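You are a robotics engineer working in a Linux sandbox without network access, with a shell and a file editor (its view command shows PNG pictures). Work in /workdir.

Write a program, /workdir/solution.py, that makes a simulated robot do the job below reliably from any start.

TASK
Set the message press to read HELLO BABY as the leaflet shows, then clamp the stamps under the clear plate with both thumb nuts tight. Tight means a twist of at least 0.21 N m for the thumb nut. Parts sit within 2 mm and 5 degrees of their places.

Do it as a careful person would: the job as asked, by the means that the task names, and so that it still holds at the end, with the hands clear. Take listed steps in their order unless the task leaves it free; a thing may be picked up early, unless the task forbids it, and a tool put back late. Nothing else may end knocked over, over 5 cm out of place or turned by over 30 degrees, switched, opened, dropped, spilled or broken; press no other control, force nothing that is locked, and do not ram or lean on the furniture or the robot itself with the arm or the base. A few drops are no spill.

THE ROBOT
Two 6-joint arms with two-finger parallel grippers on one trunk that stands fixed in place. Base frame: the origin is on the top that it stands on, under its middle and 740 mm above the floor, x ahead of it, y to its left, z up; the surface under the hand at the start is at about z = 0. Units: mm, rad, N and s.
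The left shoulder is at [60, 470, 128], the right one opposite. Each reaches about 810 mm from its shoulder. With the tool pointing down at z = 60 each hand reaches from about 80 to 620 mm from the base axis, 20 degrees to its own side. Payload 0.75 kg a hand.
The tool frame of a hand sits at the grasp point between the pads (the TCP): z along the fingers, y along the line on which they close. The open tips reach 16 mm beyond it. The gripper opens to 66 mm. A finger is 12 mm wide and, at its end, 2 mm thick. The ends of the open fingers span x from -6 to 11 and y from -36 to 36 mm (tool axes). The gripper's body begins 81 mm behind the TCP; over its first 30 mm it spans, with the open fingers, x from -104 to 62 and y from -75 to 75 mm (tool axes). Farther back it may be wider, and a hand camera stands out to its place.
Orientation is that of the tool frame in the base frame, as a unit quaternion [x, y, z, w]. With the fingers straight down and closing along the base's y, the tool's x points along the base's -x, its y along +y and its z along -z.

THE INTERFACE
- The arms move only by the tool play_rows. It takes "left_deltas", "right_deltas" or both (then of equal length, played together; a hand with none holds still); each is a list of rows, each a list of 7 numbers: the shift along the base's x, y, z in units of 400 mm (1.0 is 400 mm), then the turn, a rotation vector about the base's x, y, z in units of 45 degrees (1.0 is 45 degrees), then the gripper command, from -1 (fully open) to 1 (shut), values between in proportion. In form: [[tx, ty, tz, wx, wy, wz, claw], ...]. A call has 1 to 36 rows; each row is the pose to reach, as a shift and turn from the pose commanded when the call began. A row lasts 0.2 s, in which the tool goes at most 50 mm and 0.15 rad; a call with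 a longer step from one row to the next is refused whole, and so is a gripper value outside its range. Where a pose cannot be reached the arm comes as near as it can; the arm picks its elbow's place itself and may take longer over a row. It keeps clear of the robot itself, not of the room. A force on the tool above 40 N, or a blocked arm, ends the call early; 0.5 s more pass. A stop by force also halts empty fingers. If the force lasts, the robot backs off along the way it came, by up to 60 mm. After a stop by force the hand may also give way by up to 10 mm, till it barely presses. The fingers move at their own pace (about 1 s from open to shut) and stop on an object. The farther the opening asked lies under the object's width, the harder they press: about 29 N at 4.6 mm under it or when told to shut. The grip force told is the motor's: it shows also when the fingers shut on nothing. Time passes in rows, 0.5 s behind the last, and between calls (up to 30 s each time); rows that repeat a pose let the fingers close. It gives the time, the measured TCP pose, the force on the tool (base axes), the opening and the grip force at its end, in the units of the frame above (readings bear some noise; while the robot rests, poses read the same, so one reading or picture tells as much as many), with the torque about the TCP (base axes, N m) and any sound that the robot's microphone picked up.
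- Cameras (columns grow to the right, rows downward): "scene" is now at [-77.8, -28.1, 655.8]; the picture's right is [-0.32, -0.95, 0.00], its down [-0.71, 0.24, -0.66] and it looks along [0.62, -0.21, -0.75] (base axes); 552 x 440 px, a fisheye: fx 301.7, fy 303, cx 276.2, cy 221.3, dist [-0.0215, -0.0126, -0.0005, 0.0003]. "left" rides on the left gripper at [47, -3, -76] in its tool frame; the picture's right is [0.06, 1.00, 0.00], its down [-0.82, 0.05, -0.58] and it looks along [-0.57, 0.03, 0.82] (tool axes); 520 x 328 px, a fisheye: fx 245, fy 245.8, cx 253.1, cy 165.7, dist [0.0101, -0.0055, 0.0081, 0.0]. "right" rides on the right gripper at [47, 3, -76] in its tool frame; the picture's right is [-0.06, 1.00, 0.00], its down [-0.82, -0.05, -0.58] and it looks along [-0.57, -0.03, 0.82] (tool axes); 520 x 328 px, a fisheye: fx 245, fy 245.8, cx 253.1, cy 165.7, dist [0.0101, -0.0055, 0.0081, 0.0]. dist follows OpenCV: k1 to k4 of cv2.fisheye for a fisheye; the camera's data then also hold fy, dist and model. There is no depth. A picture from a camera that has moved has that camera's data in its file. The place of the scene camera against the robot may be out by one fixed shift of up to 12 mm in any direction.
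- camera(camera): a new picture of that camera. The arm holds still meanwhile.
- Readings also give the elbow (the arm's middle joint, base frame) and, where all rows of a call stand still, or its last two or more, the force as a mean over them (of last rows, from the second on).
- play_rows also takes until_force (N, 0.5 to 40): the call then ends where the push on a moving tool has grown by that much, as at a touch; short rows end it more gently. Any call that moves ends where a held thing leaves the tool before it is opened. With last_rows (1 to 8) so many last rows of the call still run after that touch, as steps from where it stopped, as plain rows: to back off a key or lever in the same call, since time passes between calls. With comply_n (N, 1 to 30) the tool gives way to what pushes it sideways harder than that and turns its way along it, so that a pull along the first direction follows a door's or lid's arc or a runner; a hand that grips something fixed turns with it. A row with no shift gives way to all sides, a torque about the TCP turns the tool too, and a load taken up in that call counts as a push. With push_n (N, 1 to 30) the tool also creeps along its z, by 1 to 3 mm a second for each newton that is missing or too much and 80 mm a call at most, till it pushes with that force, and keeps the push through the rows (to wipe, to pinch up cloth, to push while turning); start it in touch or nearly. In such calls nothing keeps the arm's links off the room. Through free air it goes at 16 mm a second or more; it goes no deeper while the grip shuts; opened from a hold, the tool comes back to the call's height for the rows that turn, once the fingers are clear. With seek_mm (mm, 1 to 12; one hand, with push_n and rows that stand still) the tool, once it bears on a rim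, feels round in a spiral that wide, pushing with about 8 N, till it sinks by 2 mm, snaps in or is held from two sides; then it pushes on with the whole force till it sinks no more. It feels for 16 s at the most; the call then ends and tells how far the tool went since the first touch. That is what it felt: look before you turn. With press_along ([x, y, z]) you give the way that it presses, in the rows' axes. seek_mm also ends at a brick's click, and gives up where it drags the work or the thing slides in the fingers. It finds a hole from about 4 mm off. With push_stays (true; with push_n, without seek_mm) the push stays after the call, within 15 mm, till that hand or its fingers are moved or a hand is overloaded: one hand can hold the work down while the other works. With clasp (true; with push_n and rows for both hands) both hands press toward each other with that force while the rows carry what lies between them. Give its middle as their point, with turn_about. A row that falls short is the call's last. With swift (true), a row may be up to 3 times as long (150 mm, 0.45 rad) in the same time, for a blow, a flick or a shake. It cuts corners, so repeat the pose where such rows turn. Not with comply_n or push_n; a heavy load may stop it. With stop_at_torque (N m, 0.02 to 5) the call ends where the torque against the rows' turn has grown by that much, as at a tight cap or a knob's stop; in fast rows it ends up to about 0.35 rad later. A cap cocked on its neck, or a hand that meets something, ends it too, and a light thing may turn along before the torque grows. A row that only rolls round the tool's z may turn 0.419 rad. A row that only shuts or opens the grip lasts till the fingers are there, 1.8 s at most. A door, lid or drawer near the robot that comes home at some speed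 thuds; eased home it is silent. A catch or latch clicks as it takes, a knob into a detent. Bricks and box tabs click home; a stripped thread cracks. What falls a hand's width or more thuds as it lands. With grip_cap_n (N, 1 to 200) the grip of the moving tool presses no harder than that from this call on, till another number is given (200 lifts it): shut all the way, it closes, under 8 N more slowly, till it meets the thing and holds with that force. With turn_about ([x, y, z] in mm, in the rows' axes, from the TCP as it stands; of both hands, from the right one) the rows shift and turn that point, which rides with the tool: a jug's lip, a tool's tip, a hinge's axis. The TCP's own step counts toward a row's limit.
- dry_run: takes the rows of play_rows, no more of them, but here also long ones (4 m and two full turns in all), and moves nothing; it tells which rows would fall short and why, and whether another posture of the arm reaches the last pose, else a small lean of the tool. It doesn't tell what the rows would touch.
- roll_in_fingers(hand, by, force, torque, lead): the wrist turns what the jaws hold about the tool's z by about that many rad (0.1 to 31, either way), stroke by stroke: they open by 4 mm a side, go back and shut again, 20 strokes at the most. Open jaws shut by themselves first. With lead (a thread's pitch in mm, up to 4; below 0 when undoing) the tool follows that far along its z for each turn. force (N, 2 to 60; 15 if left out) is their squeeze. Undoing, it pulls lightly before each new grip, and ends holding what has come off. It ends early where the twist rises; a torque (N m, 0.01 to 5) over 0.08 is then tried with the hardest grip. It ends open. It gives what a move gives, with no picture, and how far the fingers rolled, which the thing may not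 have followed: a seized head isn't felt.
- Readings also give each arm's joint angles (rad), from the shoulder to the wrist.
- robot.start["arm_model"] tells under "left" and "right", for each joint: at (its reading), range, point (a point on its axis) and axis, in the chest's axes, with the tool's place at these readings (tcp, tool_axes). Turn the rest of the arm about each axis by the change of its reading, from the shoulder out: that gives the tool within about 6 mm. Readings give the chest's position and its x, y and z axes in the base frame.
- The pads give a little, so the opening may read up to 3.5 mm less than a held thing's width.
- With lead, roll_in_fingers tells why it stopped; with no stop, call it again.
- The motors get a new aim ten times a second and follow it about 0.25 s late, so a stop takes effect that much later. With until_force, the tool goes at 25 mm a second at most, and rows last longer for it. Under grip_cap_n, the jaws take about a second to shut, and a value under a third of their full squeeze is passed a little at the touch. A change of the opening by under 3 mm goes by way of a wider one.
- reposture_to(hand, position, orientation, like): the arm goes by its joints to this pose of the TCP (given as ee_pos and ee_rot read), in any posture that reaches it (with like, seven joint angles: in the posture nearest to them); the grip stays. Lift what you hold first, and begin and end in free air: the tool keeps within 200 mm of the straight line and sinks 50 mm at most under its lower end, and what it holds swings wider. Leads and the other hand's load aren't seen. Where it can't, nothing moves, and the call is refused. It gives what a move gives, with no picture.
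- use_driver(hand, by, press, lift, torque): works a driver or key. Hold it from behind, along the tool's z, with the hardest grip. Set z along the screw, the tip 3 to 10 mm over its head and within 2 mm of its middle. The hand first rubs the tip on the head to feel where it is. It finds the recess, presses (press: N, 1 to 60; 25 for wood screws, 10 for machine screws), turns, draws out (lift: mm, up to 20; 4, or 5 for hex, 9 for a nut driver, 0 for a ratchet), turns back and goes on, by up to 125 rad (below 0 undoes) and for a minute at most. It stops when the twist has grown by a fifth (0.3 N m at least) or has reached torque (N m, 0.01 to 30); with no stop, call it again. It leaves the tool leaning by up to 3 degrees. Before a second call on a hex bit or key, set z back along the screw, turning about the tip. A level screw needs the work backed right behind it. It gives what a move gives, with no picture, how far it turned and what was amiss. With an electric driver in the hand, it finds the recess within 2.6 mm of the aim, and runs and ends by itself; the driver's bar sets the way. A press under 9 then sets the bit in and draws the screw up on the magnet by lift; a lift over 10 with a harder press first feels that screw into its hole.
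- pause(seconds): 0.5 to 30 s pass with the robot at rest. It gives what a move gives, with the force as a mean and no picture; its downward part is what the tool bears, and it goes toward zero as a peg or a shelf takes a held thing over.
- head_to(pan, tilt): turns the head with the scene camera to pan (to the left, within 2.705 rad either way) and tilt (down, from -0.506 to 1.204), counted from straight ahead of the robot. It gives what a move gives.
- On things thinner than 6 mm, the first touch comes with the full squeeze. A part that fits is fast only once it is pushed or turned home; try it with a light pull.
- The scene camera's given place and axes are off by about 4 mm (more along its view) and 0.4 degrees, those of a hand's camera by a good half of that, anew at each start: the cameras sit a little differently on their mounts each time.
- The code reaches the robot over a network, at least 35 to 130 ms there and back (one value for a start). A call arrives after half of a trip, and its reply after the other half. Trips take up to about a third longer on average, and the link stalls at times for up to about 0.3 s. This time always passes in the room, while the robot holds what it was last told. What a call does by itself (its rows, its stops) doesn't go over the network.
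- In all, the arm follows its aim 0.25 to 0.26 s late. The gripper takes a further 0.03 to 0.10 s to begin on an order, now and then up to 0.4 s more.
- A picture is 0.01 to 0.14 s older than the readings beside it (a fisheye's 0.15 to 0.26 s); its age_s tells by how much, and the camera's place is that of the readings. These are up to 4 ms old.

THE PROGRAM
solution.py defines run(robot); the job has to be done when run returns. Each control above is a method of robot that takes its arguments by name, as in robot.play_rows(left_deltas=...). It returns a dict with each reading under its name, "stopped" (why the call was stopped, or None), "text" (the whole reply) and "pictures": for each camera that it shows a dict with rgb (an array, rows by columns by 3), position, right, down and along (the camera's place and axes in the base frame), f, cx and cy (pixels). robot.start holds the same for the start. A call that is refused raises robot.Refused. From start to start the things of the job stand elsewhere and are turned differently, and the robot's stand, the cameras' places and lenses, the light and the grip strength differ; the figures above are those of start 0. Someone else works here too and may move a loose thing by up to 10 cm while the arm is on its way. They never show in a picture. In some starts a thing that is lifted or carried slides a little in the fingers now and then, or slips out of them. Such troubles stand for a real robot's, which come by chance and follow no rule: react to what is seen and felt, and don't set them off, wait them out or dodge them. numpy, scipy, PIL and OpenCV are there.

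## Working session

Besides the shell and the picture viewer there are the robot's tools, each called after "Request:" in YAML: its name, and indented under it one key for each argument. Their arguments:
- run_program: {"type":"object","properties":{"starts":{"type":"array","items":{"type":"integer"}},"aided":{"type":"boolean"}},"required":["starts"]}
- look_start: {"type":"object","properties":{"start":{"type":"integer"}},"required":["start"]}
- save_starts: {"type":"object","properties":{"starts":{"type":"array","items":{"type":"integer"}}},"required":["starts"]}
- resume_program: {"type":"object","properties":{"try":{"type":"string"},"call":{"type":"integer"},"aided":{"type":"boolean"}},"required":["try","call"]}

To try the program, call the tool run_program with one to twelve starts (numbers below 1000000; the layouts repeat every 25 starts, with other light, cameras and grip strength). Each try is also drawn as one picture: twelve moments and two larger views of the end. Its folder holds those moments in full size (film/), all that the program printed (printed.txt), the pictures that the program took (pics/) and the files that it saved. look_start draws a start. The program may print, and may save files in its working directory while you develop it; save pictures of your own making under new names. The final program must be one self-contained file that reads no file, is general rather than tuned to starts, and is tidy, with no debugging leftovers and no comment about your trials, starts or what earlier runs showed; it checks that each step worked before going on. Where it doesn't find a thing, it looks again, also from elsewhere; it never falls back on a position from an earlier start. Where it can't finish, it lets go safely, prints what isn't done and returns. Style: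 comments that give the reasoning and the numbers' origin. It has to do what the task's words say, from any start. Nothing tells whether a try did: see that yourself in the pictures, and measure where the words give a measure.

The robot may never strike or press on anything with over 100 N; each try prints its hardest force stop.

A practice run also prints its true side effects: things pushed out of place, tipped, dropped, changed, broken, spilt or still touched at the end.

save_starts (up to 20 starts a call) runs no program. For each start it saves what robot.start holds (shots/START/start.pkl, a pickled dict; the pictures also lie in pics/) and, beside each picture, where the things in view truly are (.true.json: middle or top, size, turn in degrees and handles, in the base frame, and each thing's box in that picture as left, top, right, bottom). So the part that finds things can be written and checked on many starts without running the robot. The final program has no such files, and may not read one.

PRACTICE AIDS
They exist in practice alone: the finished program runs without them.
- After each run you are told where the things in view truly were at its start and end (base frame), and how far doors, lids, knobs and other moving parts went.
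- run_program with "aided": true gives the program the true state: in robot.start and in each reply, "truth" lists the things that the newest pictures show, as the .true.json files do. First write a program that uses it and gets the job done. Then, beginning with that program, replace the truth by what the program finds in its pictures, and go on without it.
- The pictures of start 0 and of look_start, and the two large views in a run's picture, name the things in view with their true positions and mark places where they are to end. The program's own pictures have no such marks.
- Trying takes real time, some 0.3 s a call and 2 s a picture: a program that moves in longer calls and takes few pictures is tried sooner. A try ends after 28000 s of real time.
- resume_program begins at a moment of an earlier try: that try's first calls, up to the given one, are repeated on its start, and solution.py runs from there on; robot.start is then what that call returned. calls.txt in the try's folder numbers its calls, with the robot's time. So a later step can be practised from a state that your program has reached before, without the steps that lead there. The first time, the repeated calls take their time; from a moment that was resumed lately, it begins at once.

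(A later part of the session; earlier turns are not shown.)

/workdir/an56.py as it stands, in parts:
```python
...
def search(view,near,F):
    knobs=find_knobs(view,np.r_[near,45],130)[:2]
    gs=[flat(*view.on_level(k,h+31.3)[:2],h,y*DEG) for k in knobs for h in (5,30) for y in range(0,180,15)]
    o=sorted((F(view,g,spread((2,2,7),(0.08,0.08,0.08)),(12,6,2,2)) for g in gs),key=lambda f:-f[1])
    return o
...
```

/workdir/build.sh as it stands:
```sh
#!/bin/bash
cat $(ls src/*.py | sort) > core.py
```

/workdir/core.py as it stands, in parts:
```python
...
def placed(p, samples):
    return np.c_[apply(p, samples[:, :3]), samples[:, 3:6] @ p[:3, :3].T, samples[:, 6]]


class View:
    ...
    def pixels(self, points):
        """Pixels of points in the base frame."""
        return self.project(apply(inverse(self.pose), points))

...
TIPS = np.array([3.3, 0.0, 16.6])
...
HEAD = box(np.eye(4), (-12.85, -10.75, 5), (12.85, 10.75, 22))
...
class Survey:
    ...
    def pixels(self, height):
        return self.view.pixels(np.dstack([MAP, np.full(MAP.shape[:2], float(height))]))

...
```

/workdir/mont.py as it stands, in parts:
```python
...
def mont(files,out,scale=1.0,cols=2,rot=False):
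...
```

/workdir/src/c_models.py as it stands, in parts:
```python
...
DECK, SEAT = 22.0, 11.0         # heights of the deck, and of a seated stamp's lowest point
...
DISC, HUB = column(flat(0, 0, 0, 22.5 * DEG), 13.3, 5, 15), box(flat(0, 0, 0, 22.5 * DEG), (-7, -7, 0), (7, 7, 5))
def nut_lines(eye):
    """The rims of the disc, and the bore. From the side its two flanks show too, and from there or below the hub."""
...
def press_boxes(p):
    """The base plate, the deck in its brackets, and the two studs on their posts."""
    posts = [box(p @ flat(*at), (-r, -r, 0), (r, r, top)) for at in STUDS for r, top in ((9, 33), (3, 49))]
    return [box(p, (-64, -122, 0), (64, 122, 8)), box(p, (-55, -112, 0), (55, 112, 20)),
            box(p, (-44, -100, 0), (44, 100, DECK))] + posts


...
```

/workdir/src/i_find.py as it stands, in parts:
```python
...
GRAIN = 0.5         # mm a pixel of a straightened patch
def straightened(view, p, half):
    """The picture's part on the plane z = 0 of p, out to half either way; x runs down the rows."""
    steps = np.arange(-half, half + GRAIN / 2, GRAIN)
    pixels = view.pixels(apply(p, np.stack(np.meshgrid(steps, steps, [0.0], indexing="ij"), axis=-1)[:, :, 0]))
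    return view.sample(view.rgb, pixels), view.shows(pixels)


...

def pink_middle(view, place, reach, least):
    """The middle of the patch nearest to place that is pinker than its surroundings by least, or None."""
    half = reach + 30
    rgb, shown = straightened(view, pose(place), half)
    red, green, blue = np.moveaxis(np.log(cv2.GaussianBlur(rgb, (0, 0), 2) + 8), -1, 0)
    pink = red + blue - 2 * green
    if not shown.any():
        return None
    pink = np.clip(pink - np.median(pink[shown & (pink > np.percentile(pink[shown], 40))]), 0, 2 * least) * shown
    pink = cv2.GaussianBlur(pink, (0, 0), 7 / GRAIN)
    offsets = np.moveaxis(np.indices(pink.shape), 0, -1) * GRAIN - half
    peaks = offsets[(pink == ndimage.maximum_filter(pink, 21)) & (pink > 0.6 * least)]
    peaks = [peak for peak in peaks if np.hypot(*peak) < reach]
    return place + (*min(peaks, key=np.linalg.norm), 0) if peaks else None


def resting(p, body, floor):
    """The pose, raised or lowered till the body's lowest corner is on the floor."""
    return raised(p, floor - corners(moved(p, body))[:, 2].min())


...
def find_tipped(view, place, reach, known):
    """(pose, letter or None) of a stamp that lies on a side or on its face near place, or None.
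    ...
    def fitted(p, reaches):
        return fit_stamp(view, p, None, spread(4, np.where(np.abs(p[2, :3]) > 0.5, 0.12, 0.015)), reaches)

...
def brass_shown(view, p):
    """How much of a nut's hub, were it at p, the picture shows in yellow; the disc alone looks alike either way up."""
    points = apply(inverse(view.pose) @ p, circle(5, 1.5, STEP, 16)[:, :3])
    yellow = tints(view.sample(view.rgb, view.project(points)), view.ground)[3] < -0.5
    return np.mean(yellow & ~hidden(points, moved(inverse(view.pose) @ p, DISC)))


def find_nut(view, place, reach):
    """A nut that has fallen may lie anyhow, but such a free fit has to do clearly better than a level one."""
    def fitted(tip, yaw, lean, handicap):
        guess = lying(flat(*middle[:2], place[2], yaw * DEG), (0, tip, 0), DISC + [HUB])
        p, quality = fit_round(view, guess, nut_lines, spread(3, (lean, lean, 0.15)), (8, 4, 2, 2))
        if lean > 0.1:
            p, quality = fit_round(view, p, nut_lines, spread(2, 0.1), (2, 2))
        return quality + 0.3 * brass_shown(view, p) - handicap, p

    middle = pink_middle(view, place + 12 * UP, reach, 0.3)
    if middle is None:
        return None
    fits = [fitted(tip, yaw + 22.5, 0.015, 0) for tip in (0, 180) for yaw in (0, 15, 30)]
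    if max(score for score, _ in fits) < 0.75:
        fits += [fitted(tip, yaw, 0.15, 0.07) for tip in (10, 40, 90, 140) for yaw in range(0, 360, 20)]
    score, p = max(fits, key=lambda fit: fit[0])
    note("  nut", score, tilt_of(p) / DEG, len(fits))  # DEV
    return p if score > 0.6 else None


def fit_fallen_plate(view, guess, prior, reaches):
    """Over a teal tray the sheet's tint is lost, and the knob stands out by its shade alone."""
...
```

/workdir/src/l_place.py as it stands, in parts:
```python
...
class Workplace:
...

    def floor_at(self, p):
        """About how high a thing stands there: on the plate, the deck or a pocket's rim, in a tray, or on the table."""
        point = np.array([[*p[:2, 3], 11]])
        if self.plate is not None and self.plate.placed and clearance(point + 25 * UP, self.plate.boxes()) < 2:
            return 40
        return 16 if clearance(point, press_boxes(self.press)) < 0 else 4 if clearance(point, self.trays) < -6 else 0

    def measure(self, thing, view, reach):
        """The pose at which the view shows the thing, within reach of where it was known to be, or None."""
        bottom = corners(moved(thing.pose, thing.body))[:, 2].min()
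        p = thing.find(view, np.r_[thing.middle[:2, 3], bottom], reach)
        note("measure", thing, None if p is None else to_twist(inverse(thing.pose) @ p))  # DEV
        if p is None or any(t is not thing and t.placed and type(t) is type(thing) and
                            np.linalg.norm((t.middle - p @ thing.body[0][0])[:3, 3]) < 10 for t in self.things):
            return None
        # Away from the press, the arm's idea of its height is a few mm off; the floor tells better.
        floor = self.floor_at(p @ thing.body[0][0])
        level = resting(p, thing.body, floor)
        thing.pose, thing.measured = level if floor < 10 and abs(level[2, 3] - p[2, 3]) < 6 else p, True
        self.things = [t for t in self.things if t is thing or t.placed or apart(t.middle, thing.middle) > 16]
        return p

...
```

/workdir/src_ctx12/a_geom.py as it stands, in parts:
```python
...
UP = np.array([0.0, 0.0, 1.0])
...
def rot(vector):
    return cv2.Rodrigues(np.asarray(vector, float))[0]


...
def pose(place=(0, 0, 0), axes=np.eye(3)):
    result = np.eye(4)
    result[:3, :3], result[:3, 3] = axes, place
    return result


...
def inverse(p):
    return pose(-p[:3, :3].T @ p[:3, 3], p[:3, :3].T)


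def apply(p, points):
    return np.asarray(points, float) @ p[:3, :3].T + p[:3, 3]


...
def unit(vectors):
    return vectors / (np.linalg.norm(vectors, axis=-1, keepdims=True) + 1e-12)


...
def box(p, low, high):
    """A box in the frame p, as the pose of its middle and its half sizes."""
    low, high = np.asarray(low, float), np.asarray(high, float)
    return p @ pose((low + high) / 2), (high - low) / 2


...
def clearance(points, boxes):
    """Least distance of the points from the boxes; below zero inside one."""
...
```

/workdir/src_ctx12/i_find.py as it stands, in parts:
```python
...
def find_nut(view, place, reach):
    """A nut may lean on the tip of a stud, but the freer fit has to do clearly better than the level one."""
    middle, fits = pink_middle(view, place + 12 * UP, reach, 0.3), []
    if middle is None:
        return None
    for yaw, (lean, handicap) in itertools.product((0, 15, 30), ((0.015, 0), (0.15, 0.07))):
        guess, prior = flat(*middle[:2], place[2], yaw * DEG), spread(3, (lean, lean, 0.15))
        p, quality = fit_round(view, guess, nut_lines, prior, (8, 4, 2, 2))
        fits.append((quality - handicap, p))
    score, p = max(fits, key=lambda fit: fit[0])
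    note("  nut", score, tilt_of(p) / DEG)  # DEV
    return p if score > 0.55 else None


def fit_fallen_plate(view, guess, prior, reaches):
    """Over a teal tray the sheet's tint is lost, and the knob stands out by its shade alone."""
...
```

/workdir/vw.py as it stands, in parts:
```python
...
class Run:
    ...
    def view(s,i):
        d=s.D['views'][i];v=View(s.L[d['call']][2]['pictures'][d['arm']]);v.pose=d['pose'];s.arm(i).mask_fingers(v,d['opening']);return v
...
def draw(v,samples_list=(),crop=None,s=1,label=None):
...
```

View /workdir/v/a.png

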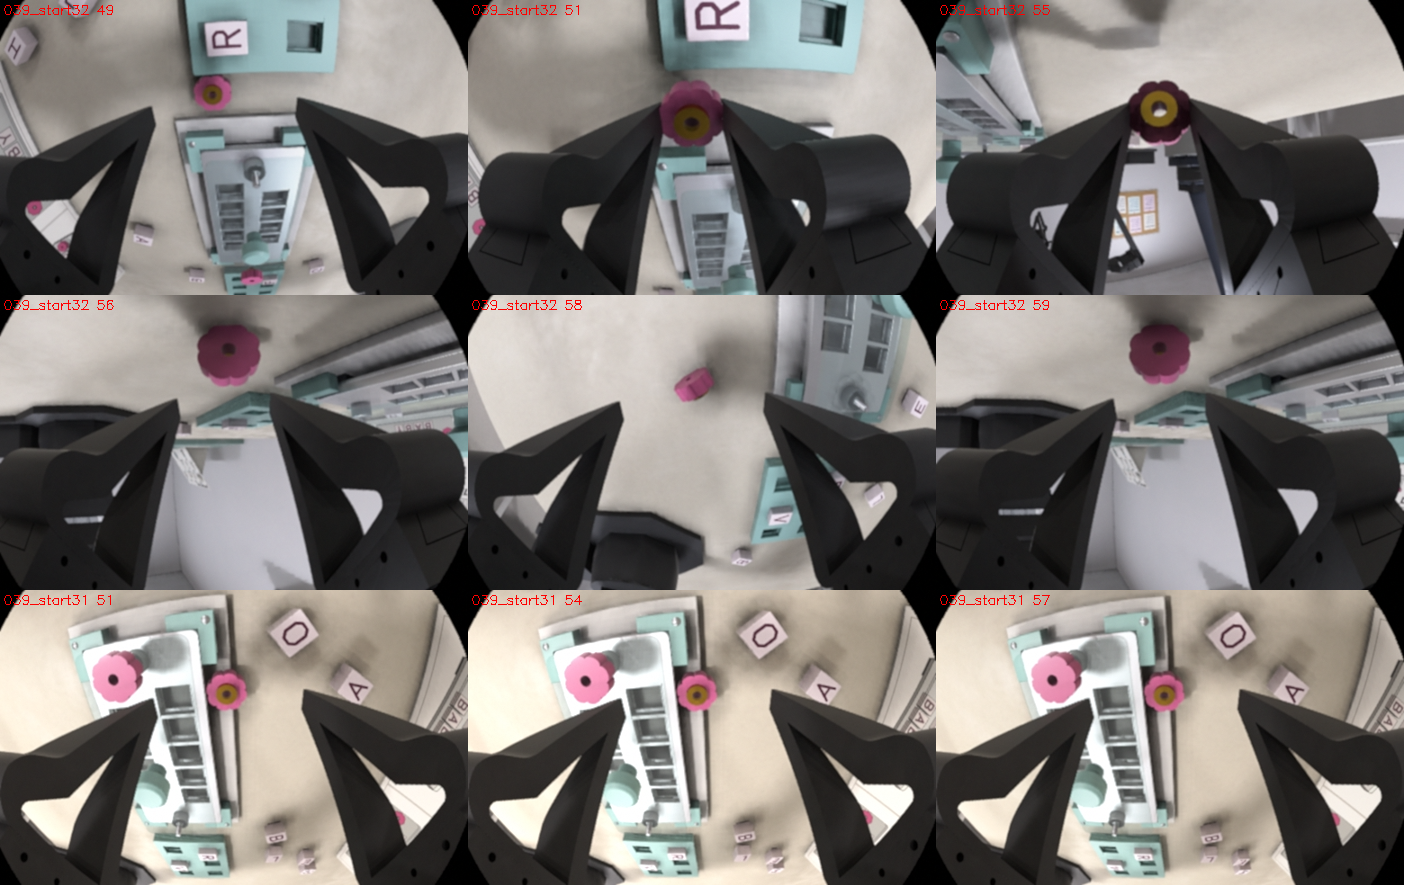

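```bash
cd /workdir; for s in 27 29; do echo == $s; awk '/DROPPED/{f++} f>=2' runs/039_start$s/notes.txt | grep -v "stock\|upright\|tipped\|measure stamp\|checkpoint\|bear\|press\|lower" | cut -c1-170 | head -70; done; for s in 25 26 27 28 29 30; do echo == $s; awk '/DROPPED/{f++} f>=1' runs/039_start$s/notes.txt | grep "DROPPED\|MOVE\|  nut" | cut -c1-110 | awk '{printf "%s | ", substr($0,index($0,"]")+2)} END{print ""}'; done
```

```text
== 27
[c150 v49 t281] DROPPED nut [ 268.3  -105.27  121.13] None
[c151 v49 t283] TROUBLE the arm was stopped: the held thing left
[c159 v51 t294]   nut 0.97 179.48 6
[c159 v51 t294] measure nut [ 9.24  6.93 17.87 -1.92  2.48  0.  ]
[c159 v51 t294] MOVE nut [283.24 -59.07  15.13] left 37.71 33.4 False [320. -30.]
[c163 v52 t304]   nut 0.96 179.69 6
[c163 v52 t304] measure nut [ 1.57 -1.43 -3.63 -8.09 11.85 72.3 ]
[c165 v53 t306]   nut 1.04 179.33 6
[c165 v53 t306] measure nut [  0.78  -0.46  -4.49  -2.44   6.17 -61.24]
[c165 v53 t306] MOVE nut [284.42 -61.85  15.17] right 54.64 41.4 False [ 240. -120.]
[c169 v54 t330]   nut 0.94 178.87 78
[c169 v54 t330] measure nut [-2.48  2.58 -1.81 26.38 -9.33 -1.11]
[c171 v55 t333]   nut 0.78 0.1 6
[c171 v55 t333] measure nut [-0.01 -0.22 18.59  3.12  0.    0.  ]
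[c171 v55 t333] MOVE nut [283.17 -58.92   0.01] right 0.58 41.4 True [ 140.62 -117.75]
[c174 v56 t338]   nut 0.94 179.03 78
[c174 v56 t338] measure nut [-0.81 -0.48 17.15 -2.88 -1.21  0.  ]
[c174 v56 t338] MOVE nut [282.93 -58.04  15.24] right 54.04 41.4 False [ 240. -120.]
[c177 v57 t356]   nut 0.78 0.12 6
[c177 v57 t356] measure nut [ 0.15  0.11 18.79  2.88  1.2  -0.  ]
[c177 v57 t356] MOVE nut [283.2  -58.11   0.02] right 0.58 41.4 True [ 140.62 -117.75]
[c180 v58 t360]   nut 0.95 179.47 78
[c180 v58 t360] measure nut [ 0.24 -0.57 17.34 -2.89 -1.2   0.  ]
[c180 v58 t360] MOVE nut [282.61 -58.22  15.13] right 54.08 41.4 False [ 240. -120.]
[c183 v59 t379]   nut 0.79 0.14 6
[c183 v59 t379] measure nut [ 0.16  0.44 19.01  2.9   1.2  -0.  ]
[c183 v59 t379] MOVE nut [282.46 -58.51   0.02] right 0.59 41.4 True [ 140.62 -117.75]
[c186 v60 t384]   nut 0.78 0.14 6
[c186 v60 t384] measure nut [-0.39 -0.06 -2.43  1.53 -1.42 -0.15]
[c189 v60 t388] gripped nut 25.1 -2.56
[c191 v61 t390]   load 0.73 0.73 [-0.52  1.39 -0.79 -9.04 -3.52 -2.39] 25.1 [0.73, 0.73, 0.65]
[c194 v62 t396]   load 0.77 0.77 [-0.01 -0.07  0.12 -8.85 -1.63  1.02] 25.1 [0.77, 0.77, 0.78]
[c194 v62 t396] attempt 0 28.02
[c196 v63 t397]   load 0.78 0.78 [ 0.1  -0.08  0.11 -3.63 -3.41  0.13] 25.1 [0.78, 0.78]
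[c196 v63 t397] insert [-0.55  0.17  0.51 -2.87  3.24  1.39] 0.07
[c198 v64 t398]   load 0.77 0.77 [ 0.05 -0.05  0.1  -0.79 -2.53  0.26] 25.1 [0.77, 0.77]
[c198 v64 t398] insert [-0.49  0.23  0.08 -4.81  2.23  2.5 ] 0.78
[c203 v64 t406]   rolled 5.3 -1.34
[c206 v65 t410] seated? nut [inf inf inf inf inf inf]
[c208 v66 t413] seated? nut [inf inf inf inf inf inf]
[c210 v67 t418] seated? nut [inf inf inf inf inf inf]
[c214 v69 t423]   nut 0.94 178.99 6
[c214 v69 t423] measure nut [-0.94  0.43 11.98  3.07 -0.57  0.  ]
[c216 v70 t425] measure nut None
[c218 v71 t427] measure nut None
[c218 v71 t427] MOVE nut [ 142.   -117.98   57.55] right 32.7 41.4 False [ 230. -200.]
[c221 v72 t435]   nut 1.02 178.95 6
[c221 v72 t435] measure nut [  2.52  -0.02   1.92   9.57  12.17 -17.25]
[c225 v72 t441] gripped nut 25.2 -0.63
[c227 v73 t443]   load 0.62 0.62 [-0.61 -0.25  1.03  6.02 -7.71  2.15] 25.2 [0.62, 0.62, 0.62]
[c230 v74 t449]   load 0.6 0.6 [  0.04  -0.03   0.27   8.45 -19.66  -0.46] 25.2 [0.6, 0.6, 0.61]
[c231 v74 t451]   down 1 0.37
[c234 v74 t456] MOVE nut [ 230.54 -200.14   12.39] right 18.11 41.4 False [ 240. -200.]
[c237 v75 t469] measure nut None
[c237 v75 t469] TROUBLE the nut is no longer where it was
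[c244 v77 t480]   nut 0.7 90.82 78
[c244 v77 t480] measure nut [  -8.77   -0.49   15.49 -254.84 1570.79 -266.01]
[c246 v78 t484] measure nut None
[c246 v78 t484] MOVE nut [ 233.23 -196.49   13.82] right 18.66 41.4 False [ 240. -200.]
[c249 v79 t501]   nut 0.8 91.84 78
[c249 v79 t501] measure nut [  0.27  -0.93  -2.15 -20.48  11.19 -74.8 ]
[c253 v79 t508] gripped nut 25.4 0.26
[c255 v80 t510]   load 0.73 0.73 [-0.54 -0.21  1.11  8.76 -3.95  4.82] 25.4 [0.73, 0.73, 0.74]
[c258 v81 t518]   load 0.82 0.82 [  0.15   0.21   0.07   6.5  -11.78  -4.46] 25.4 [0.82, 0.82, 0.84]
[c259 v81 t520]   down 1 1.78
[c260 v81 t521]   down 4 4.78
[c263 v81 t526] MOVE nut [ 239.65 -198.33    1.42] right 0.01 41.4 True [ 140.62 -117.75]
[c266 v82 t531]   nut 0.96 0.19 6
[c266 v82 t531] measure nut [-0.54 -0.52 -1.08 -4.35  1.73  2.71]
[c269 v82 t535] gripped nut 25.3 -0.97
== 29
[c157 v49 t263] DROPPED nut [ 262.26 -235.52  104.24] None
[c158 v49 t264] TROUBLE the arm was stopped: the held thing left
[c166 v51 t276]   nut 0.8 79.1 78
[c166 v51 t276] measure nut [   10.84    -3.85    11.47  -398.65 -1322.77  -116.6 ]
[c166 v51 t276] MOVE nut [ 130.84 -265.85   12.83] right 15.1 41.4 False [ 140. -280.]
[c169 v52 t296]   nut 0.81 90.79 78
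[c169 v52 t296] measure nut [   1.19   -2.14   -2.72  -86.35 -186.73  173.01]
[c169 v52 t296] MOVE nut [ 132.98 -268.61   13.54] right 19.28 36.4 False [ 140. -280.]
[c172 v53 t331]   nut 0.8 90.09 78
[c172 v53 t331] measure nut [ 0.19 -0.11 -0.21  9.83  9.12 -7.96]
[c174 v54 t334] measure nut None
[c174 v54 t334] TROUBLE the nut is no longer where it was
[c181 v56 t344]   nut 0.66 90.42 78
[c181 v56 t344] measure nut [    7.19    -3.34    14.89  -621.64 -1450.58    36.22]
[c181 v56 t344] MOVE nut [ 131.19 -267.34   13.59] right 19.16 36.4 False [ 140. -280.]
[c184 v57 t379]   nut 0.79 90.06 78
[c184 v57 t379] measure nut [ -0.37  -0.26  -2.24   3.13   5.39 -33.92]
[c186 v58 t382] measure nut None
[c186 v58 t382] TROUBLE the nut is no longer where it was
[c193 v60 t392]   nut 0.66 90.62 78
[c193 v60 t392] measure nut [    9.26    -2.92    15.56  -604.88 -1461.39    20.75]
[c193 v60 t392] MOVE nut [ 131.26 -266.92   13.53] right 19.23 36.4 False [ 140. -280.]
[c196 v61 t427]   nut 0.78 90.17 78
[c196 v61 t427] measure nut [ -0.16  -0.41  -2.17  -3.38   9.95 -14.03]
[c200 v61 t434] gripped nut 25.5 -0.58
[c202 v62 t436]   load 0.7 0.7 [ 0.06 -0.16 -0.29  0.6  14.51 -2.82] 25.5 [0.7, 0.7, 0.73]
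[c205 v63 t443]   load 0.87 0.87 [-0.03 -0.06  0.98  2.63 12.06 -6.59] 25.5 [0.87, 0.87, 0.88]
[c206 v63 t445]   down 1 1.39
[c209 v63 t450] MOVE nut [ 140.47 -280.56    0.45] right 0.1 41.4 True [ 286.37 -218.44]
[c212 v64 t455]   nut 0.87 0.48 6
[c212 v64 t455] measure nut [  0.61  -0.37  -0.78  -4.97 -12.33 -14.41]
[c216 v64 t461] gripped nut 25.2 -0.75
[c218 v65 t462]   load 0.91 0.91 [-0.22  0.05  0.15  8.72 16.83 -1.98] 25.2 [0.91, 0.91, 0.92]
[c221 v66 t467]   load 0.95 0.95 [-0.41  0.26  0.8   5.34  6.02  1.93] 25.2 [0.95, 0.95, 0.95]
[c221 v66 t467] attempt 0 26.45
[c223 v67 t468]   load 0.94 0.94 [-0.13 -0.03  0.03  3.27 15.25 -4.03] 25.2 [0.94, 0.95]
[c223 v67 t468] insert [-0.65  0.24  0.29 -7.01 18.26 -0.23] -0.01
[c225 v68 t469]   load 0.96 0.96 [-0.16  0.05  0.15  1.43  6.66 -1.75] 25.2 [0.96, 0.96]
[c225 v68 t469] insert [-0.76  0.27  0.48 -6.21 24.81 -1.95] 0.69
[c226 v68 t473]   rolled 9.0 -0.13
[c229 v69 t477]   nut 0.87 0.28 6
[c229 v69 t477] seated? nut [ 0.39 -0.02  0.   -9.18  5.08  0.  ]
== 25
DROPPED nut [298.65 -29.91 100.52] None | MOVE nut [ 433.72 -308.8     0.12] right 0.6 41.4 True [296.26 -32.55] |   nut 0.9 0.42 6 |   nut 0.85 0.16 6 |   nut 0.96 179.37 6 | MOVE nut [ 360.14 -286.55   15.16] right 34.1 41.4 False [ 400. -290.] |   nut 0.93 171.16 78 | MOVE nut [ 360.84 -284.77   16.98] right 54.24 41.4 False [ 200. -200.] |   nut 0.85 179.43 6 | MOVE nut [ 362.25 -284.98   15.13] right 34.45 41.4 False [ 400. -290.] |   nut 1.04 178.89 6 |   nut 1.05 178.74 6 | DROPPED nut [ 380.47 -282.44  125.75] None |   nut 0.89 1.03 6 | MOVE nut [ 392.51 -230.36    0.18] right 0.56 41.4 True [ 296.83 -200.55] |   nut 0.95 0.32 6 |   nut 0.87 0.39 6 | 
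== 26
DROPPED nut [298.07 -35.1  102.8 ] None | MOVE nut [ 388.04 -308.44    0.09] right 0.57 41.4 True [296.97 -38.4 ] |   nut 0.89 0.34 6 |   nut 0.91 0.14 6 |   nut 0.85 0.72 6 | MOVE nut [ 384.65 -167.2     0.09] right 0.5 41.4 True [ 297.16 -206.4 ] |   nut 0.94 0.15 6 | DROPPED nut [ 342.46 -185.43  120.31] None |   nut 0.87 0.4 6 |   nut 0.83 0.8 6 | MOVE nut [ 327.56 -187.23   40.17] right 0.02 41.4 True [ 297.16 -206.4 ] |   nut 0.9 0.13 6 |   nut 0.87 0.24 6 | 
== 27
DROPPED nut [188.    23.31 100.66] None | MOVE nut [ -18.73 -141.35    0.08] right 1.23 41.4 True [140.3   50.25] |   nut 0.95 0.19 6 |   nut 0.9 0.11 6 |   nut 1.02 179.1 6 | MOVE nut [385.69 -51.33  15.21] right 54.25 41.4 False [ 240. -120.] |   nut 0.89 179.04 78 | DROPPED nut [ 268.3  -105.27  121.13] None |   nut 0.97 179.48 6 | MOVE nut [283.24 -59.07  15.13] left 37.71 33.4 False [320. -30.] |   nut 0.96 179.69 6 |   nut 1.04 179.33 6 | MOVE nut [284.42 -61.85  15.17] right 54.64 41.4 False [ 240. -120.] |   nut 0.94 178.87 78 |   nut 0.78 0.1 6 | MOVE nut [283.17 -58.92   0.01] right 0.58 41.4 True [ 140.62 -117.75] |   nut 0.94 179.03 78 | MOVE nut [282.93 -58.04  15.24] right 54.04 41.4 False [ 240. -120.] |   nut 0.78 0.12 6 | MOVE nut [283.2  -58.11   0.02] right 0.58 41.4 True [ 140.62 -117.75] |   nut 0.95 179.47 78 | MOVE nut [282.61 -58.22  15.13] right 54.08 41.4 False [ 240. -120.] |   nut 0.79 0.14 6 | MOVE nut [282.46 -58.51   0.02] right 0.59 41.4 True [ 140.62 -117.75] |   nut 0.78 0.14 6 |   nut 0.94 178.99 6 | MOVE nut [ 142.   -117.98   57.55] right 32.7 41.4 False [ 230. -200.] |   nut 1.02 178.95 6 | MOVE nut [ 230.54 -200.14   12.39] right 18.11 41.4 False [ 240. -200.] |   nut 0.7 90.82 78 | MOVE nut [ 233.23 -196.49   13.82] right 18.66 41.4 False [ 240. -200.] |   nut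 0.8 91.84 78 | MOVE nut [ 239.65 -198.33    1.42] right 0.01 41.4 True [ 140.62 -117.75] |   nut 0.96 0.19 6 |   nut 0.91 0.16 6 | 
== 28
DROPPED nut [119.4  -77.51 102.04] None | MOVE nut [ 310.86 -302.99    0.11] right 6.23 41.4 False [120. -80.] |   nut 0.88 0.38 6 | MOVE nut [120.1  -76.71   2.33] left 0.51 41.4 True [245.64  99.84] |   nut 0.91 0.44 6 |   nut 0.92 0.24 6 |   nut 0.89 0.3 6 |   nut 0.81 0.64 6 | MOVE nut [  80.74 -181.5     0.08] right 0.53 41.4 True [244.33 -68.16] |   nut 0.88 0.25 6 | DROPPED nut [244.75 -65.35 102.61] None |   nut 0.81 0.39 6 | MOVE nut [ 107.59 -162.09    0.06] right 0.57 41.4 True [244.33 -68.16] |   nut 0.88 0.19 6 |   nut 0.85 0.07 6 | 
== 29
DROPPED nut [286.47 -48.14 102.34] None | MOVE nut [486.77 -88.82   0.1 ] right 1.14 41.4 True [286.24 -50.44] |   nut 0.92 0.29 6 |   nut 0.84 0.18 6 |   nut 0.86 0.86 6 | MOVE nut [ 186.87 -292.78    0.12] right 0.57 41.4 True [ 286.37 -218.44] |   nut 0.89 0.03 6 | DROPPED nut [ 262.26 -235.52  104.24] None |   nut 0.8 79.1 78 | MOVE nut [ 130.84 -265.85   12.83] right 15.1 41.4 False [ 140. -280.] |   nut 0.81 90.79 78 | MOVE nut [ 132.98 -268.61   13.54] right 19.28 36.4 False [ 140. -280.] |   nut 0.8 90.09 78 |   nut 0.66 90.42 78 | MOVE nut [ 131.19 -267.34   13.59] right 19.16 36.4 False [ 140. -280.] |   nut 0.79 90.06 78 |   nut 0.66 90.62 78 | MOVE nut [ 131.26 -266.92   13.53] right 19.23 36.4 False [ 140. -280.] |   nut 0.78 90.17 78 | MOVE nut [ 140.47 -280.56    0.45] right 0.1 41.4 True [ 286.37 -218.44] |   nut 0.87 0.48 6 |   nut 0.87 0.28 6 | 
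== 30
DROPPED nut [340.43  22.56 102.84] None | MOVE nut [ 78.26 -16.97   0.03] left 7.21 41.4 False [ 60. 120.] |   nut 0.95 0.79 6 | MOVE nut [ 60.59 120.12   0.57] left 0.04 41.4 True [194.3  105.82] |   nut 0.89 0.41 6 |   nut 0.92 0.23 6 |   nut 0.84 0.64 6 | MOVE nut [ 299.29 -145.42    0.11] right 0.51 41.4 True [194.7  -62.18] |   nut 0.94 0.37 6 | DROPPED nut [196.82 -59.97 104.03] None |   nut 0.89 0.59 6 | MOVE nut [ 297.06 -147.22    0.08] right 0.56 41.4 True [194.7  -62.18] |   nut 0.92 0.3 6 |   nut 0.87 0.08 6 | 
```

```bash
cd /workdir; python - <<'E'
def sub(p,a,b):
    s=open(p).read();assert s.count(a)==1,(p,a,s.count(a));open(p,'w').write(s.replace(a,b))
p='src/i_find.py'
sub(p,'''    half = reach + 30
    rgb, shown = straightened(view, pose(place), half)
''','''    # A level plane would smear what is seen from the side.
    aside = unit(view.pose[:3, 3] - place)[2] < 0.5
    half, plane = reach + 30, pose(place, view.pose[:3, :3]) if aside else pose(place)
    rgb, shown = straightened(view, plane, half)
''')
sub(p,"return place + (*min(peaks, key=np.linalg.norm), 0) if peaks else None","return apply(plane, (*min(peaks, key=np.linalg.norm), 0)) if peaks else None")
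sub(p,"        return quality + 0.3 * brass_shown(view, p) - handicap, p\n","""        upturned = p @ pose(20 * UP, rot((math.pi, 0, 0)))
        return quality + 0.3 * (brass_shown(view, p) - brass_shown(view, upturned)) - handicap, p
""")
sub(p,"for tip in (10, 40, 90, 140) for yaw","for tip in (10, 40, 90, 140, 170) for yaw")
p='src/c_models.py'
sub(p,'''    return [box(p, (-64, -122, 0), (64, 122, 8)), box(p, (-55, -112, 0), (55, 112, 20)),
            box(p, (-44, -100, 0), (44, 100, DECK))] + posts
''','''    brackets = [box(p, (-55, y, 0), (55, y + 36, 20)) for y in (-112, 76)]
    return [box(p, (-64, -122, 0), (64, 122, 8)), box(p, (-44, -100, 0), (44, 100, DECK))] + brackets + posts
''')
p='src/l_place.py';s=open(p).read()
a=s.index('    def floor_at');b=s.index('    def measure')
s=s[:a]+'''    def floor_at(self, p):
        """About how high a thing stands there: on the plate, the deck or a pocket's rim, the base, or in a tray."""
        plate, press = self.plate.boxes() if self.plate and self.plate.placed else [], press_boxes(self.press)
        for floor, boxes, height, margin in ((40, plate, 36, 2), (16, press, 11, 0), (8, press, 4, 0),
                                             (4, self.trays, 6, -5)):
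            if clearance(np.array([[*p[:2, 3], height]]), boxes) < margin:
                return floor
        return 0

'''+s[b:]
open(p,'w').write(s)
E
./build.sh; grep -n "def apply" -A4 src/a_geom.py; grep -n "press_boxes" src/*.py; cat > an74.py <<'E'
from vw import *
import time
log=[]
core.note=lambda *a:log.append(a)
ims=[]
for d,vs,place in (('039_start32',(56,58,59,62,65,69),(168,-206,0)),('039_start31',(51,54,57,60,64,70,73),(361,-77,8)),('039_start31',(51,54,60),(361,-77,0)),('039_start31',(51,54,60),(361,-77,16)),('039_start27',range(52,61),(283,-59,0)),('039_start27',(75,77,79),(232,-198,0)),('039_start29',(51,52,53,54,56,57,58),(131,-267,0))):
    R=Run(d)
    for i in vs:
        v=R.view(i);log.clear();t=time.time();p=find_nut(v,np.array(place,float),14)
        print(d,i,round(time.time()-t,1),np.round(log[0][1:],2) if log else None,None if p is None else ((p@DISC[0][0])[:3,3],p[:3,2],round(brass_shown(v,p),2)))
        if p is not None:
            l=inverse(v.pose)@p
            ims.append(draw(v,[(placed(l,nut_lines(inverse(l)[:3,3])),(0,255,0))],crop=(v.pixels((p@DISC[0][0])[:3,3]),45),s=2,label=f'{i}'))
mont(ims,'v/a.png',1,8)
E
python an74.py
```

```text
48:def apply(p, points):
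49-    return np.asarray(points, float) @ p[:3, :3].T + p[:3, 3]
50-
51-
52-def from_twist(twist):
src/c_models.py:153:def press_boxes(p):
src/l_place.py:71:        survey.cover(press_boxes(self.press) + robot_boxes(self.arms))
src/l_place.py:73:        self.fixed = press_boxes(self.press) + self.trays
src/l_place.py:84:                     + press_boxes(self.press) * (near is None or not self.fallen))
src/l_place.py:96:        plate, press = self.plate.boxes() if self.plate and self.plate.placed else [], press_boxes(self.press)
039_start32 56 2.7 [ 0.77 90.79 96.  ] (array([ 163.41, -198.14,   13.27]), array([-0.48,  0.88, -0.01]), np.float64(0.0))
039_start32 58 2.3 [ 0.69 90.16 96.  ] (array([ 163.2 , -197.51,   14.24]), array([-0.48,  0.88, -0.  ]), np.float64(0.0))
039_start32 59 2.4 [ 0.75 90.92 96.  ] (array([ 163.75, -198.65,   12.89]), array([-0.49,  0.87, -0.02]), np.float64(0.0))
039_start32 62 2.3 [ 0.71 90.9  96.  ] (array([ 163.04, -198.48,   12.64]), array([-0.48,  0.87, -0.02]), np.float64(0.0))
039_start32 65 2.3 [ 0.7  91.14 96.  ] (array([ 163.59, -198.82,   13.2 ]), array([-0.49,  0.87, -0.02]), np.float64(0.0))
039_start32 69 2.4 [ 0.74 90.98 96.  ] (array([ 163.58, -198.48,   13.14]), array([-0.48,  0.88, -0.02]), np.float64(0.0))
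039_start31 51 2.4 [  0.89 176.83  96.  ] (array([361.37, -74.73,  15.84]), array([-0.03, -0.05, -1.  ]), np.float64(1.0))
039_start31 54 2.4 [  0.87 176.75  96.  ] (array([362.08, -75.62,  15.14]), array([-0.03, -0.05, -1.  ]), np.float64(1.0))
039_start31 57 2.4 [  0.86 176.92  96.  ] (array([362.23, -75.43,  15.52]), array([-0.01, -0.05, -1.  ]), np.float64(1.0))
039_start31 60 2.4 [  0.9  175.38  96.  ] (array([361.9 , -76.32,  15.44]), array([-0.02, -0.08, -1.  ]), np.float64(1.0))
039_start31 64 2.4 [  0.89 176.72  96.  ] (array([362.02, -76.14,  15.27]), array([-0.01, -0.06, -1.  ]), np.float64(1.0))
039_start31 70 2.4 [  0.87 178.36  96.  ] (array([361.49, -76.27,  14.38]), array([ 0.01, -0.03, -1.  ]), np.float64(1.0))
039_start31 73 2.4 [  0.85 178.69  96.  ] (array([361.21, -75.53,  15.72]), array([ 0.02, -0.02, -1.  ]), np.float64(1.0))
039_start31 51 2.4 [  0.89 176.7   96.  ] (array([361.37, -74.83,  15.64]), array([-0.02, -0.05, -1.  ]), np.float64(1.0))
039_start31 54 2.4 [  0.87 176.85  96.  ] (array([362.08, -75.75,  14.85]), array([-0.03, -0.05, -1.  ]), np.float64(1.0))
039_start31 60 2.3 [  0.9  175.26  96.  ] (array([361.89, -76.46,  15.18]), array([-0.02, -0.08, -1.  ]), np.float64(1.0))
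039_start31 51 2.4 [  0.89 176.99  96.  ] (array([361.36, -74.58,  16.11]), array([-0.03, -0.04, -1.  ]), np.float64(1.0))
039_start31 54 0.1 [  0.92 179.51   6.  ] (array([362.21, -74.93,  16.31]), array([-0.01, -0.01, -1.  ]), np.float64(1.0))
039_start31 60 0.1 [  0.75 179.23   6.  ] (array([362.16, -73.  ,  20.8 ]), array([-0.01, -0.01, -1.  ]), np.float64(1.0))
039_start27 52 0.2 [  1.05 179.49   6.  ] (array([284.16, -60.95,   9.59]), array([-0.01, -0.01, -1.  ]), np.float64(1.0))
039_start27 53 0.2 [  1.03 179.41   6.  ] (array([284.33, -61.91,   9.61]), array([-0.01, -0.01, -1.  ]), np.float64(1.0))
039_start27 54 2.9 [  0.94 178.89  96.  ] (array([282.79, -58.84,   6.95]), array([ 0.02, -0.01, -1.  ]), np.float64(1.0))
039_start27 55 3.0 [  0.96 179.12  96.  ] (array([283.29, -58.9 ,   6.43]), array([ 0.01,  0.01, -1.  ]), np.float64(1.0))
039_start27 56 2.9 [  0.94 179.02  96.  ] (array([283.08, -57.98,   7.18]), array([ 0.02,  0.01, -1.  ]), np.float64(1.0))
039_start27 57 2.9 [  0.96 179.44  96.  ] (array([283.29, -58.11,   6.27]), array([ 0.01,  0.01, -1.  ]), np.float64(1.0))
039_start27 58 2.8 [  0.95 179.23  96.  ] (array([282.69, -58.18,   7.36]), array([ 0.01,  0.01, -1.  ]), np.float64(1.0))
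039_start27 59 2.8 [  0.97 178.97  96.  ] (array([282.52, -58.49,   5.97]), array([ 0.01,  0.01, -1.  ]), np.float64(1.0))
039_start27 60 2.6 [  0.97 179.03  96.  ] (array([282.56, -58.1 ,   7.45]), array([ 0.02,  0.01, -1.  ]), np.float64(1.0))
039_start27 75 2.1 [ 0.82 91.91 96.  ] (array([ 241.32, -197.48,   13.34]), array([ 1.  ,  0.01, -0.03]), np.float64(0.0))
039_start27 77 2.3 [ 0.7  90.82 96.  ] (array([ 243.23, -196.58,   15.35]), array([ 1.  , -0.01, -0.01]), np.float64(0.0))
039_start27 79 2.3 [ 0.8  91.99 96.  ] (array([ 241.  , -197.36,   13.56]), array([ 1.  ,  0.  , -0.03]), np.float64(0.0))
039_start29 51 2.3 [ 0.8 79.1 96. ] (array([ 121.66, -262.37,   13.36]), array([-0.92,  0.35,  0.19]), np.float64(1.0))
039_start29 52 2.3 [ 0.82 90.77 96.  ] (array([ 123.72, -264.83,   13.78]), array([-0.93,  0.38, -0.01]), np.float64(0.0))
039_start29 53 2.1 [ 0.8  90.08 96.  ] (array([ 123.88, -264.98,   13.75]), array([-0.93,  0.37, -0.  ]), np.float64(0.0))
039_start29 54 2.1 [ 0.8 90.3 96. ] (array([ 124.18, -265.18,   13.39]), array([-0.93,  0.37, -0.01]), np.float64(0.0))
039_start29 56 1.8 [ 0.66 90.42 96.  ] (array([ 121.91, -263.61,   14.81]), array([-0.93,  0.37, -0.01]), np.float64(0.0))
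039_start29 57 1.9 [ 0.79 90.04 96.  ] (array([ 123.84, -264.82,   13.37]), array([-0.93,  0.37, -0.  ]), np.float64(0.0))
039_start29 58 1.6 [ 0.79 90.28 96.  ] (array([ 123.99, -264.94,   13.52]), array([-0.93,  0.37, -0.  ]), np.float64(0.0))
```

View /workdir/v/a.png

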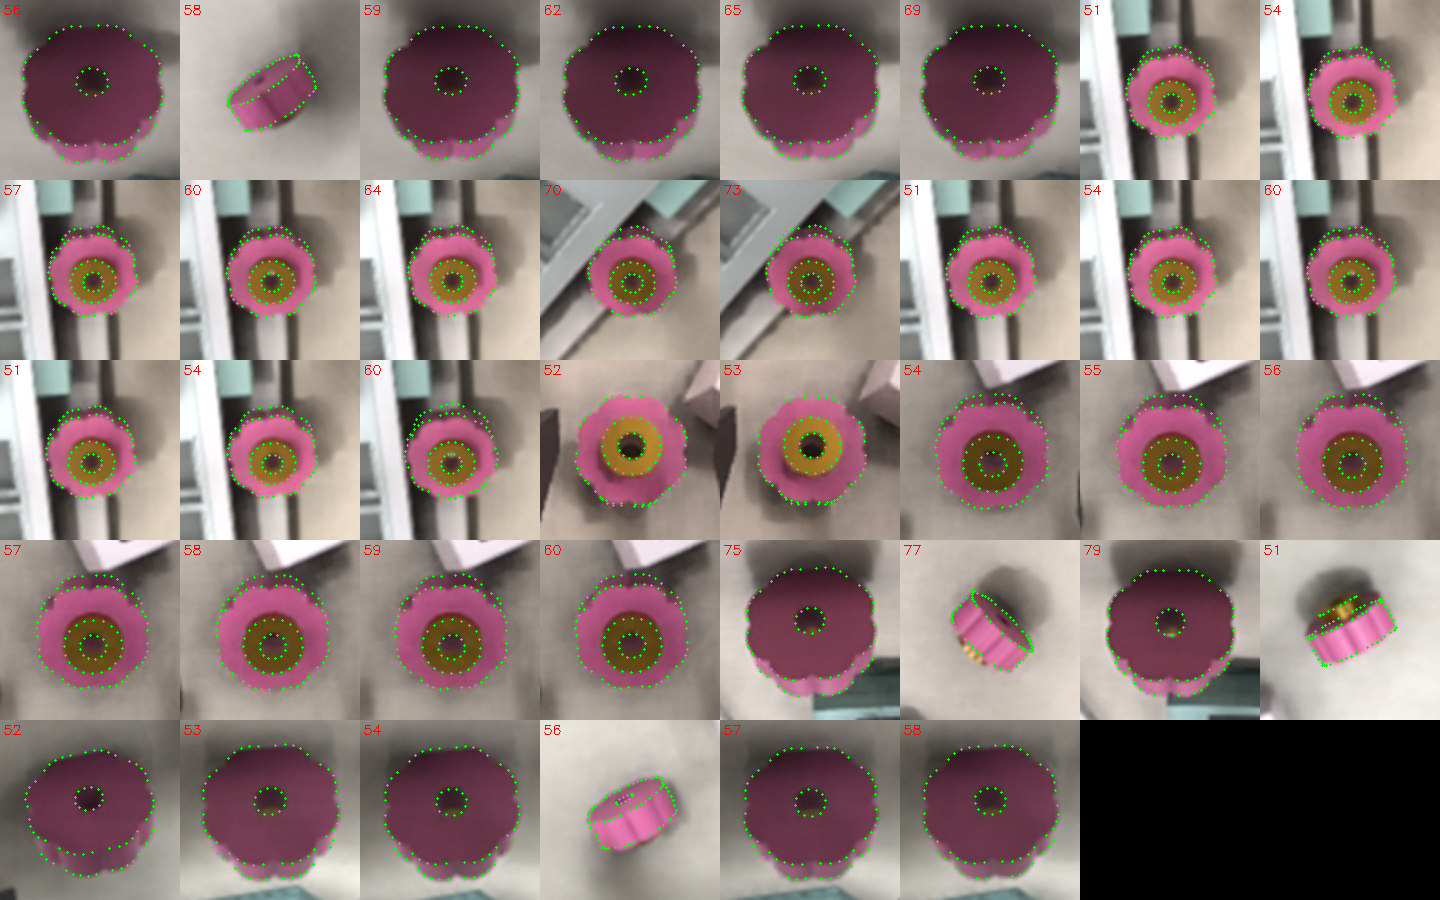

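```bash
cd /workdir; python - <<'E'
def sub(p,a,b):
    s=open(p).read();assert s.count(a)==1,(p,a,s.count(a));open(p,'w').write(s.replace(a,b))
p='src/i_find.py'
sub(p,"fits = [fitted(tip, yaw + 22.5, 0.015, 0) for tip in (0, 180) for yaw in (0, 15, 30)]","fits = [fitted(0, yaw + 22.5, 0.015, 0) for yaw in (0, 15, 30)]")
sub(p,"return p if score > 0.6 else None\n\n\ndef fit_fallen","return p if score > 0.55 else None\n\n\ndef fit_fallen")
E
./build.sh; cat > an75.py <<'E'
from vw import *
import re,glob
log=[]
core.note=lambda *a:log.append(a)
new=core.pink_middle
src=open('src_031/i_find.py').read();a=src.index('def pink_middle');b=src.index('def resting');G=dict(vars(core));exec(src[a:b],G);old=G['pink_middle']
n=0
for d in sorted(glob.glob('runs/02[1568]_*')):
    try: R=Run(d[5:])
    except Exception as e: continue
    vs=sorted({int(m[1]) for l in open(d+'/notes.txt') if (m:=re.search(r' v(\d+) t\d+\] measure stamp',l))})
    for i in vs:
        D=R.D['views'][i];tool=D['pose']@inverse(D['mount']);tips=apply(tool,TIPS);place=np.r_[tips[:2],0]
        if tips[2]>50 or D['opening']>60: continue
        e=unit(D['pose'][:3,3]-place-18*UP)[2]
        if e>0.5: continue
        v=R.view(i);out=[]
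        for f in (old,new):
            core.pink_middle=f;log.clear();r=find_tipped(v,place,14,np.eye(4))
            out.append(None if r is None else (log[0][1][0][0],r[1],np.round((r[0]@HEAD[0])[:3,3]-place).tolist(),np.round(r[0][:3,2],1).tolist()))
        print(d,i,round(e,2),*out,flush=True);n+=1
        if n>45: sys.exit()
E
timeout 560 python an75.py
```

```text
runs/026_start133 81 0.42 (1.1, 'Y', [-3.0, 2.0, 11.0], [0.7, -0.7, 0.0]) (1.1, 'Y', [-3.0, 2.0, 11.0], [0.7, -0.7, 0.0])
runs/026_start133 82 0.42 (1.11, 'Y', [-1.0, -0.0, 10.0], [0.7, -0.7, 0.0]) (1.11, 'Y', [-1.0, -0.0, 10.0], [0.7, -0.7, 0.0])
runs/026_start135 56 0.41 (1.1, 'L', [1.0, 3.0, 7.0], [0.5, 0.9, 0.0]) None
runs/026_start135 57 0.41 (1.08, 'L', [-1.0, -1.0, 8.0], [0.5, 0.9, 0.0]) (1.08, 'L', [-1.0, -1.0, 8.0], [0.5, 0.9, 0.0])
```

```bash
cd /workdir; python - <<'E'
p='src/i_find.py';s=open(p).read()
a=s.index('def pink_middle');b=s.index('def resting')
s=s[:a]+'''def pink_peak(view, plane, reach, least):
    """The middle of the patch nearest to the plane's origin that is pinker than its surroundings by least, or None."""
    half = reach + 30
    rgb, shown = straightened(view, plane, half)
    red, green, blue = np.moveaxis(np.log(cv2.GaussianBlur(rgb, (0, 0), 2) + 8), -1, 0)
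    pink = red + blue - 2 * green
    if not shown.any():
        return None
    pink = np.clip(pink - np.median(pink[shown & (pink > np.percentile(pink[shown], 40))]), 0, 2 * least) * shown
    pink = cv2.GaussianBlur(pink, (0, 0), 7 / GRAIN)
    offsets = np.moveaxis(np.indices(pink.shape), 0, -1) * GRAIN - half
    peaks = offsets[(pink == ndimage.maximum_filter(pink, 21)) & (pink > 0.6 * least)]
    peaks = [peak for peak in peaks if np.hypot(*peak) < reach]
    return apply(plane, (*min(peaks, key=np.linalg.norm), 0)) if peaks else None


def pink_middle(view, place, reach, least):
    """A level plane smears what is seen from the side, so there one that faces the camera is tried too."""
    middle = pink_peak(view, pose(place), reach, least)
    if middle is None and unit(view.pose[:3, 3] - place)[2] < 0.5:
        return pink_peak(view, pose(place, view.pose[:3, :3]), reach, least)
    return middle


'''+s[b:]
open(p,'w').write(s)
E
./build.sh; python an74.py | cut -c1-130; ./mk.sh x_nutdrop.py
```

```text
039_start32 56 2.5 [ 0.37 71.68 93.  ] None
039_start32 58 2.0 [ 0.69 90.16 93.  ] (array([ 163.2 , -197.51,   14.24]), array([-0.48,  0.88, -0.  ]), np.float64(0.0))
039_start32 59 2.1 [ 0.38 70.66 93.  ] None
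039_start32 62 2.3 [ 0.37 70.99 93.  ] None
039_start32 65 1.5 [ 0.38 72.5  93.  ] None
039_start32 69 2.1 [ 0.38 72.27 93.  ] None
039_start31 51 1.9 [  0.89 176.83  93.  ] (array([361.37, -74.73,  15.84]), array([-0.03, -0.05, -1.  ]), np.float64(1.0))
039_start31 54 1.5 [  0.87 176.75  93.  ] (array([362.08, -75.62,  15.14]), array([-0.03, -0.05, -1.  ]), np.float64(1.0))
039_start31 57 1.5 [  0.86 176.92  93.  ] (array([362.23, -75.43,  15.52]), array([-0.01, -0.05, -1.  ]), np.float64(1.0))
039_start31 60 1.4 [  0.9  175.38  93.  ] (array([361.9 , -76.32,  15.44]), array([-0.02, -0.08, -1.  ]), np.float64(1.0))
039_start31 64 1.5 [  0.89 176.72  93.  ] (array([362.02, -76.14,  15.27]), array([-0.01, -0.06, -1.  ]), np.float64(1.0))
039_start31 70 1.5 [  0.87 178.36  93.  ] (array([361.49, -76.27,  14.38]), array([ 0.01, -0.03, -1.  ]), np.float64(1.0))
039_start31 73 1.5 [  0.85 178.69  93.  ] (array([361.21, -75.53,  15.72]), array([ 0.02, -0.02, -1.  ]), np.float64(1.0))
039_start31 51 1.5 [  0.89 176.7   93.  ] (array([361.37, -74.83,  15.64]), array([-0.02, -0.05, -1.  ]), np.float64(1.0))
039_start31 54 1.5 [  0.87 176.85  93.  ] (array([362.08, -75.75,  14.85]), array([-0.03, -0.05, -1.  ]), np.float64(1.0))
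039_start31 60 1.5 [  0.9  175.26  93.  ] (array([361.89, -76.46,  15.18]), array([-0.02, -0.08, -1.  ]), np.float64(1.0))
039_start31 51 1.5 [  0.89 176.99  93.  ] (array([361.36, -74.58,  16.11]), array([-0.03, -0.04, -1.  ]), np.float64(1.0))
039_start31 54 1.5 [  0.87 176.94  93.  ] (array([362.07, -75.49,  15.38]), array([-0.03, -0.04, -1.  ]), np.float64(1.0))
039_start31 60 1.5 [  0.9  175.55  93.  ] (array([361.94, -76.27,  15.54]), array([-0.02, -0.08, -1.  ]), np.float64(1.0))
039_start27 52 2.5 [  1.02 177.35  93.  ] (array([284.1 , -61.1 ,   9.44]), array([-0.02, -0.04, -1.  ]), np.float64(1.0))
039_start27 53 2.5 [  1.01 176.81  93.  ] (array([284.19, -62.03,   9.37]), array([-0.04, -0.03, -1.  ]), np.float64(1.0))
039_start27 54 2.5 [  0.94 178.89  93.  ] (array([282.79, -58.84,   6.95]), array([ 0.02, -0.01, -1.  ]), np.float64(1.0))
039_start27 55 2.6 [  0.96 179.12  93.  ] (array([283.29, -58.9 ,   6.43]), array([ 0.01,  0.01, -1.  ]), np.float64(1.0))
039_start27 56 2.6 [  0.94 179.02  93.  ] (array([283.08, -57.98,   7.18]), array([ 0.02,  0.01, -1.  ]), np.float64(1.0))
039_start27 57 2.5 [  0.96 179.44  93.  ] (array([283.29, -58.11,   6.27]), array([ 0.01,  0.01, -1.  ]), np.float64(1.0))
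039_start27 58 2.5 [  0.95 179.23  93.  ] (array([282.69, -58.18,   7.36]), array([ 0.01,  0.01, -1.  ]), np.float64(1.0))
039_start27 59 2.6 [  0.97 178.97  93.  ] (array([282.52, -58.49,   5.97]), array([ 0.01,  0.01, -1.  ]), np.float64(1.0))
039_start27 60 2.6 [  0.97 179.03  93.  ] (array([282.56, -58.1 ,   7.45]), array([ 0.02,  0.01, -1.  ]), np.float64(1.0))
039_start27 75 2.0 [ 0.39 72.39 93.  ] None
039_start27 77 1.9 [ 0.7  90.82 93.  ] (array([ 243.23, -196.58,   15.35]), array([ 1.  , -0.01, -0.01]), np.float64(0.0))
039_start27 79 1.7 [ 0.26 42.01 93.  ] None
039_start29 51 2.5 [ 0.8 79.1 93. ] (array([ 121.66, -262.37,   13.36]), array([-0.92,  0.35,  0.19]), np.float64(1.0))
039_start29 52 2.6 [ 0.82 90.77 93.  ] (array([ 123.72, -264.83,   13.78]), array([-0.93,  0.38, -0.01]), np.float64(0.0))
039_start29 53 2.6 [ 0.8  90.09 93.  ] (array([ 123.86, -264.98,   13.75]), array([-0.93,  0.37, -0.  ]), np.float64(0.0))
039_start29 54 2.6 [  0.27 110.66  93.  ] None
039_start29 56 2.6 [ 0.66 90.42 93.  ] (array([ 121.91, -263.61,   14.81]), array([-0.93,  0.37, -0.01]), np.float64(0.0))
039_start29 57 2.7 [  0.25 160.5   93.  ] None
039_start29 58 2.7 [ 0.32 71.94 93.  ] None
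```

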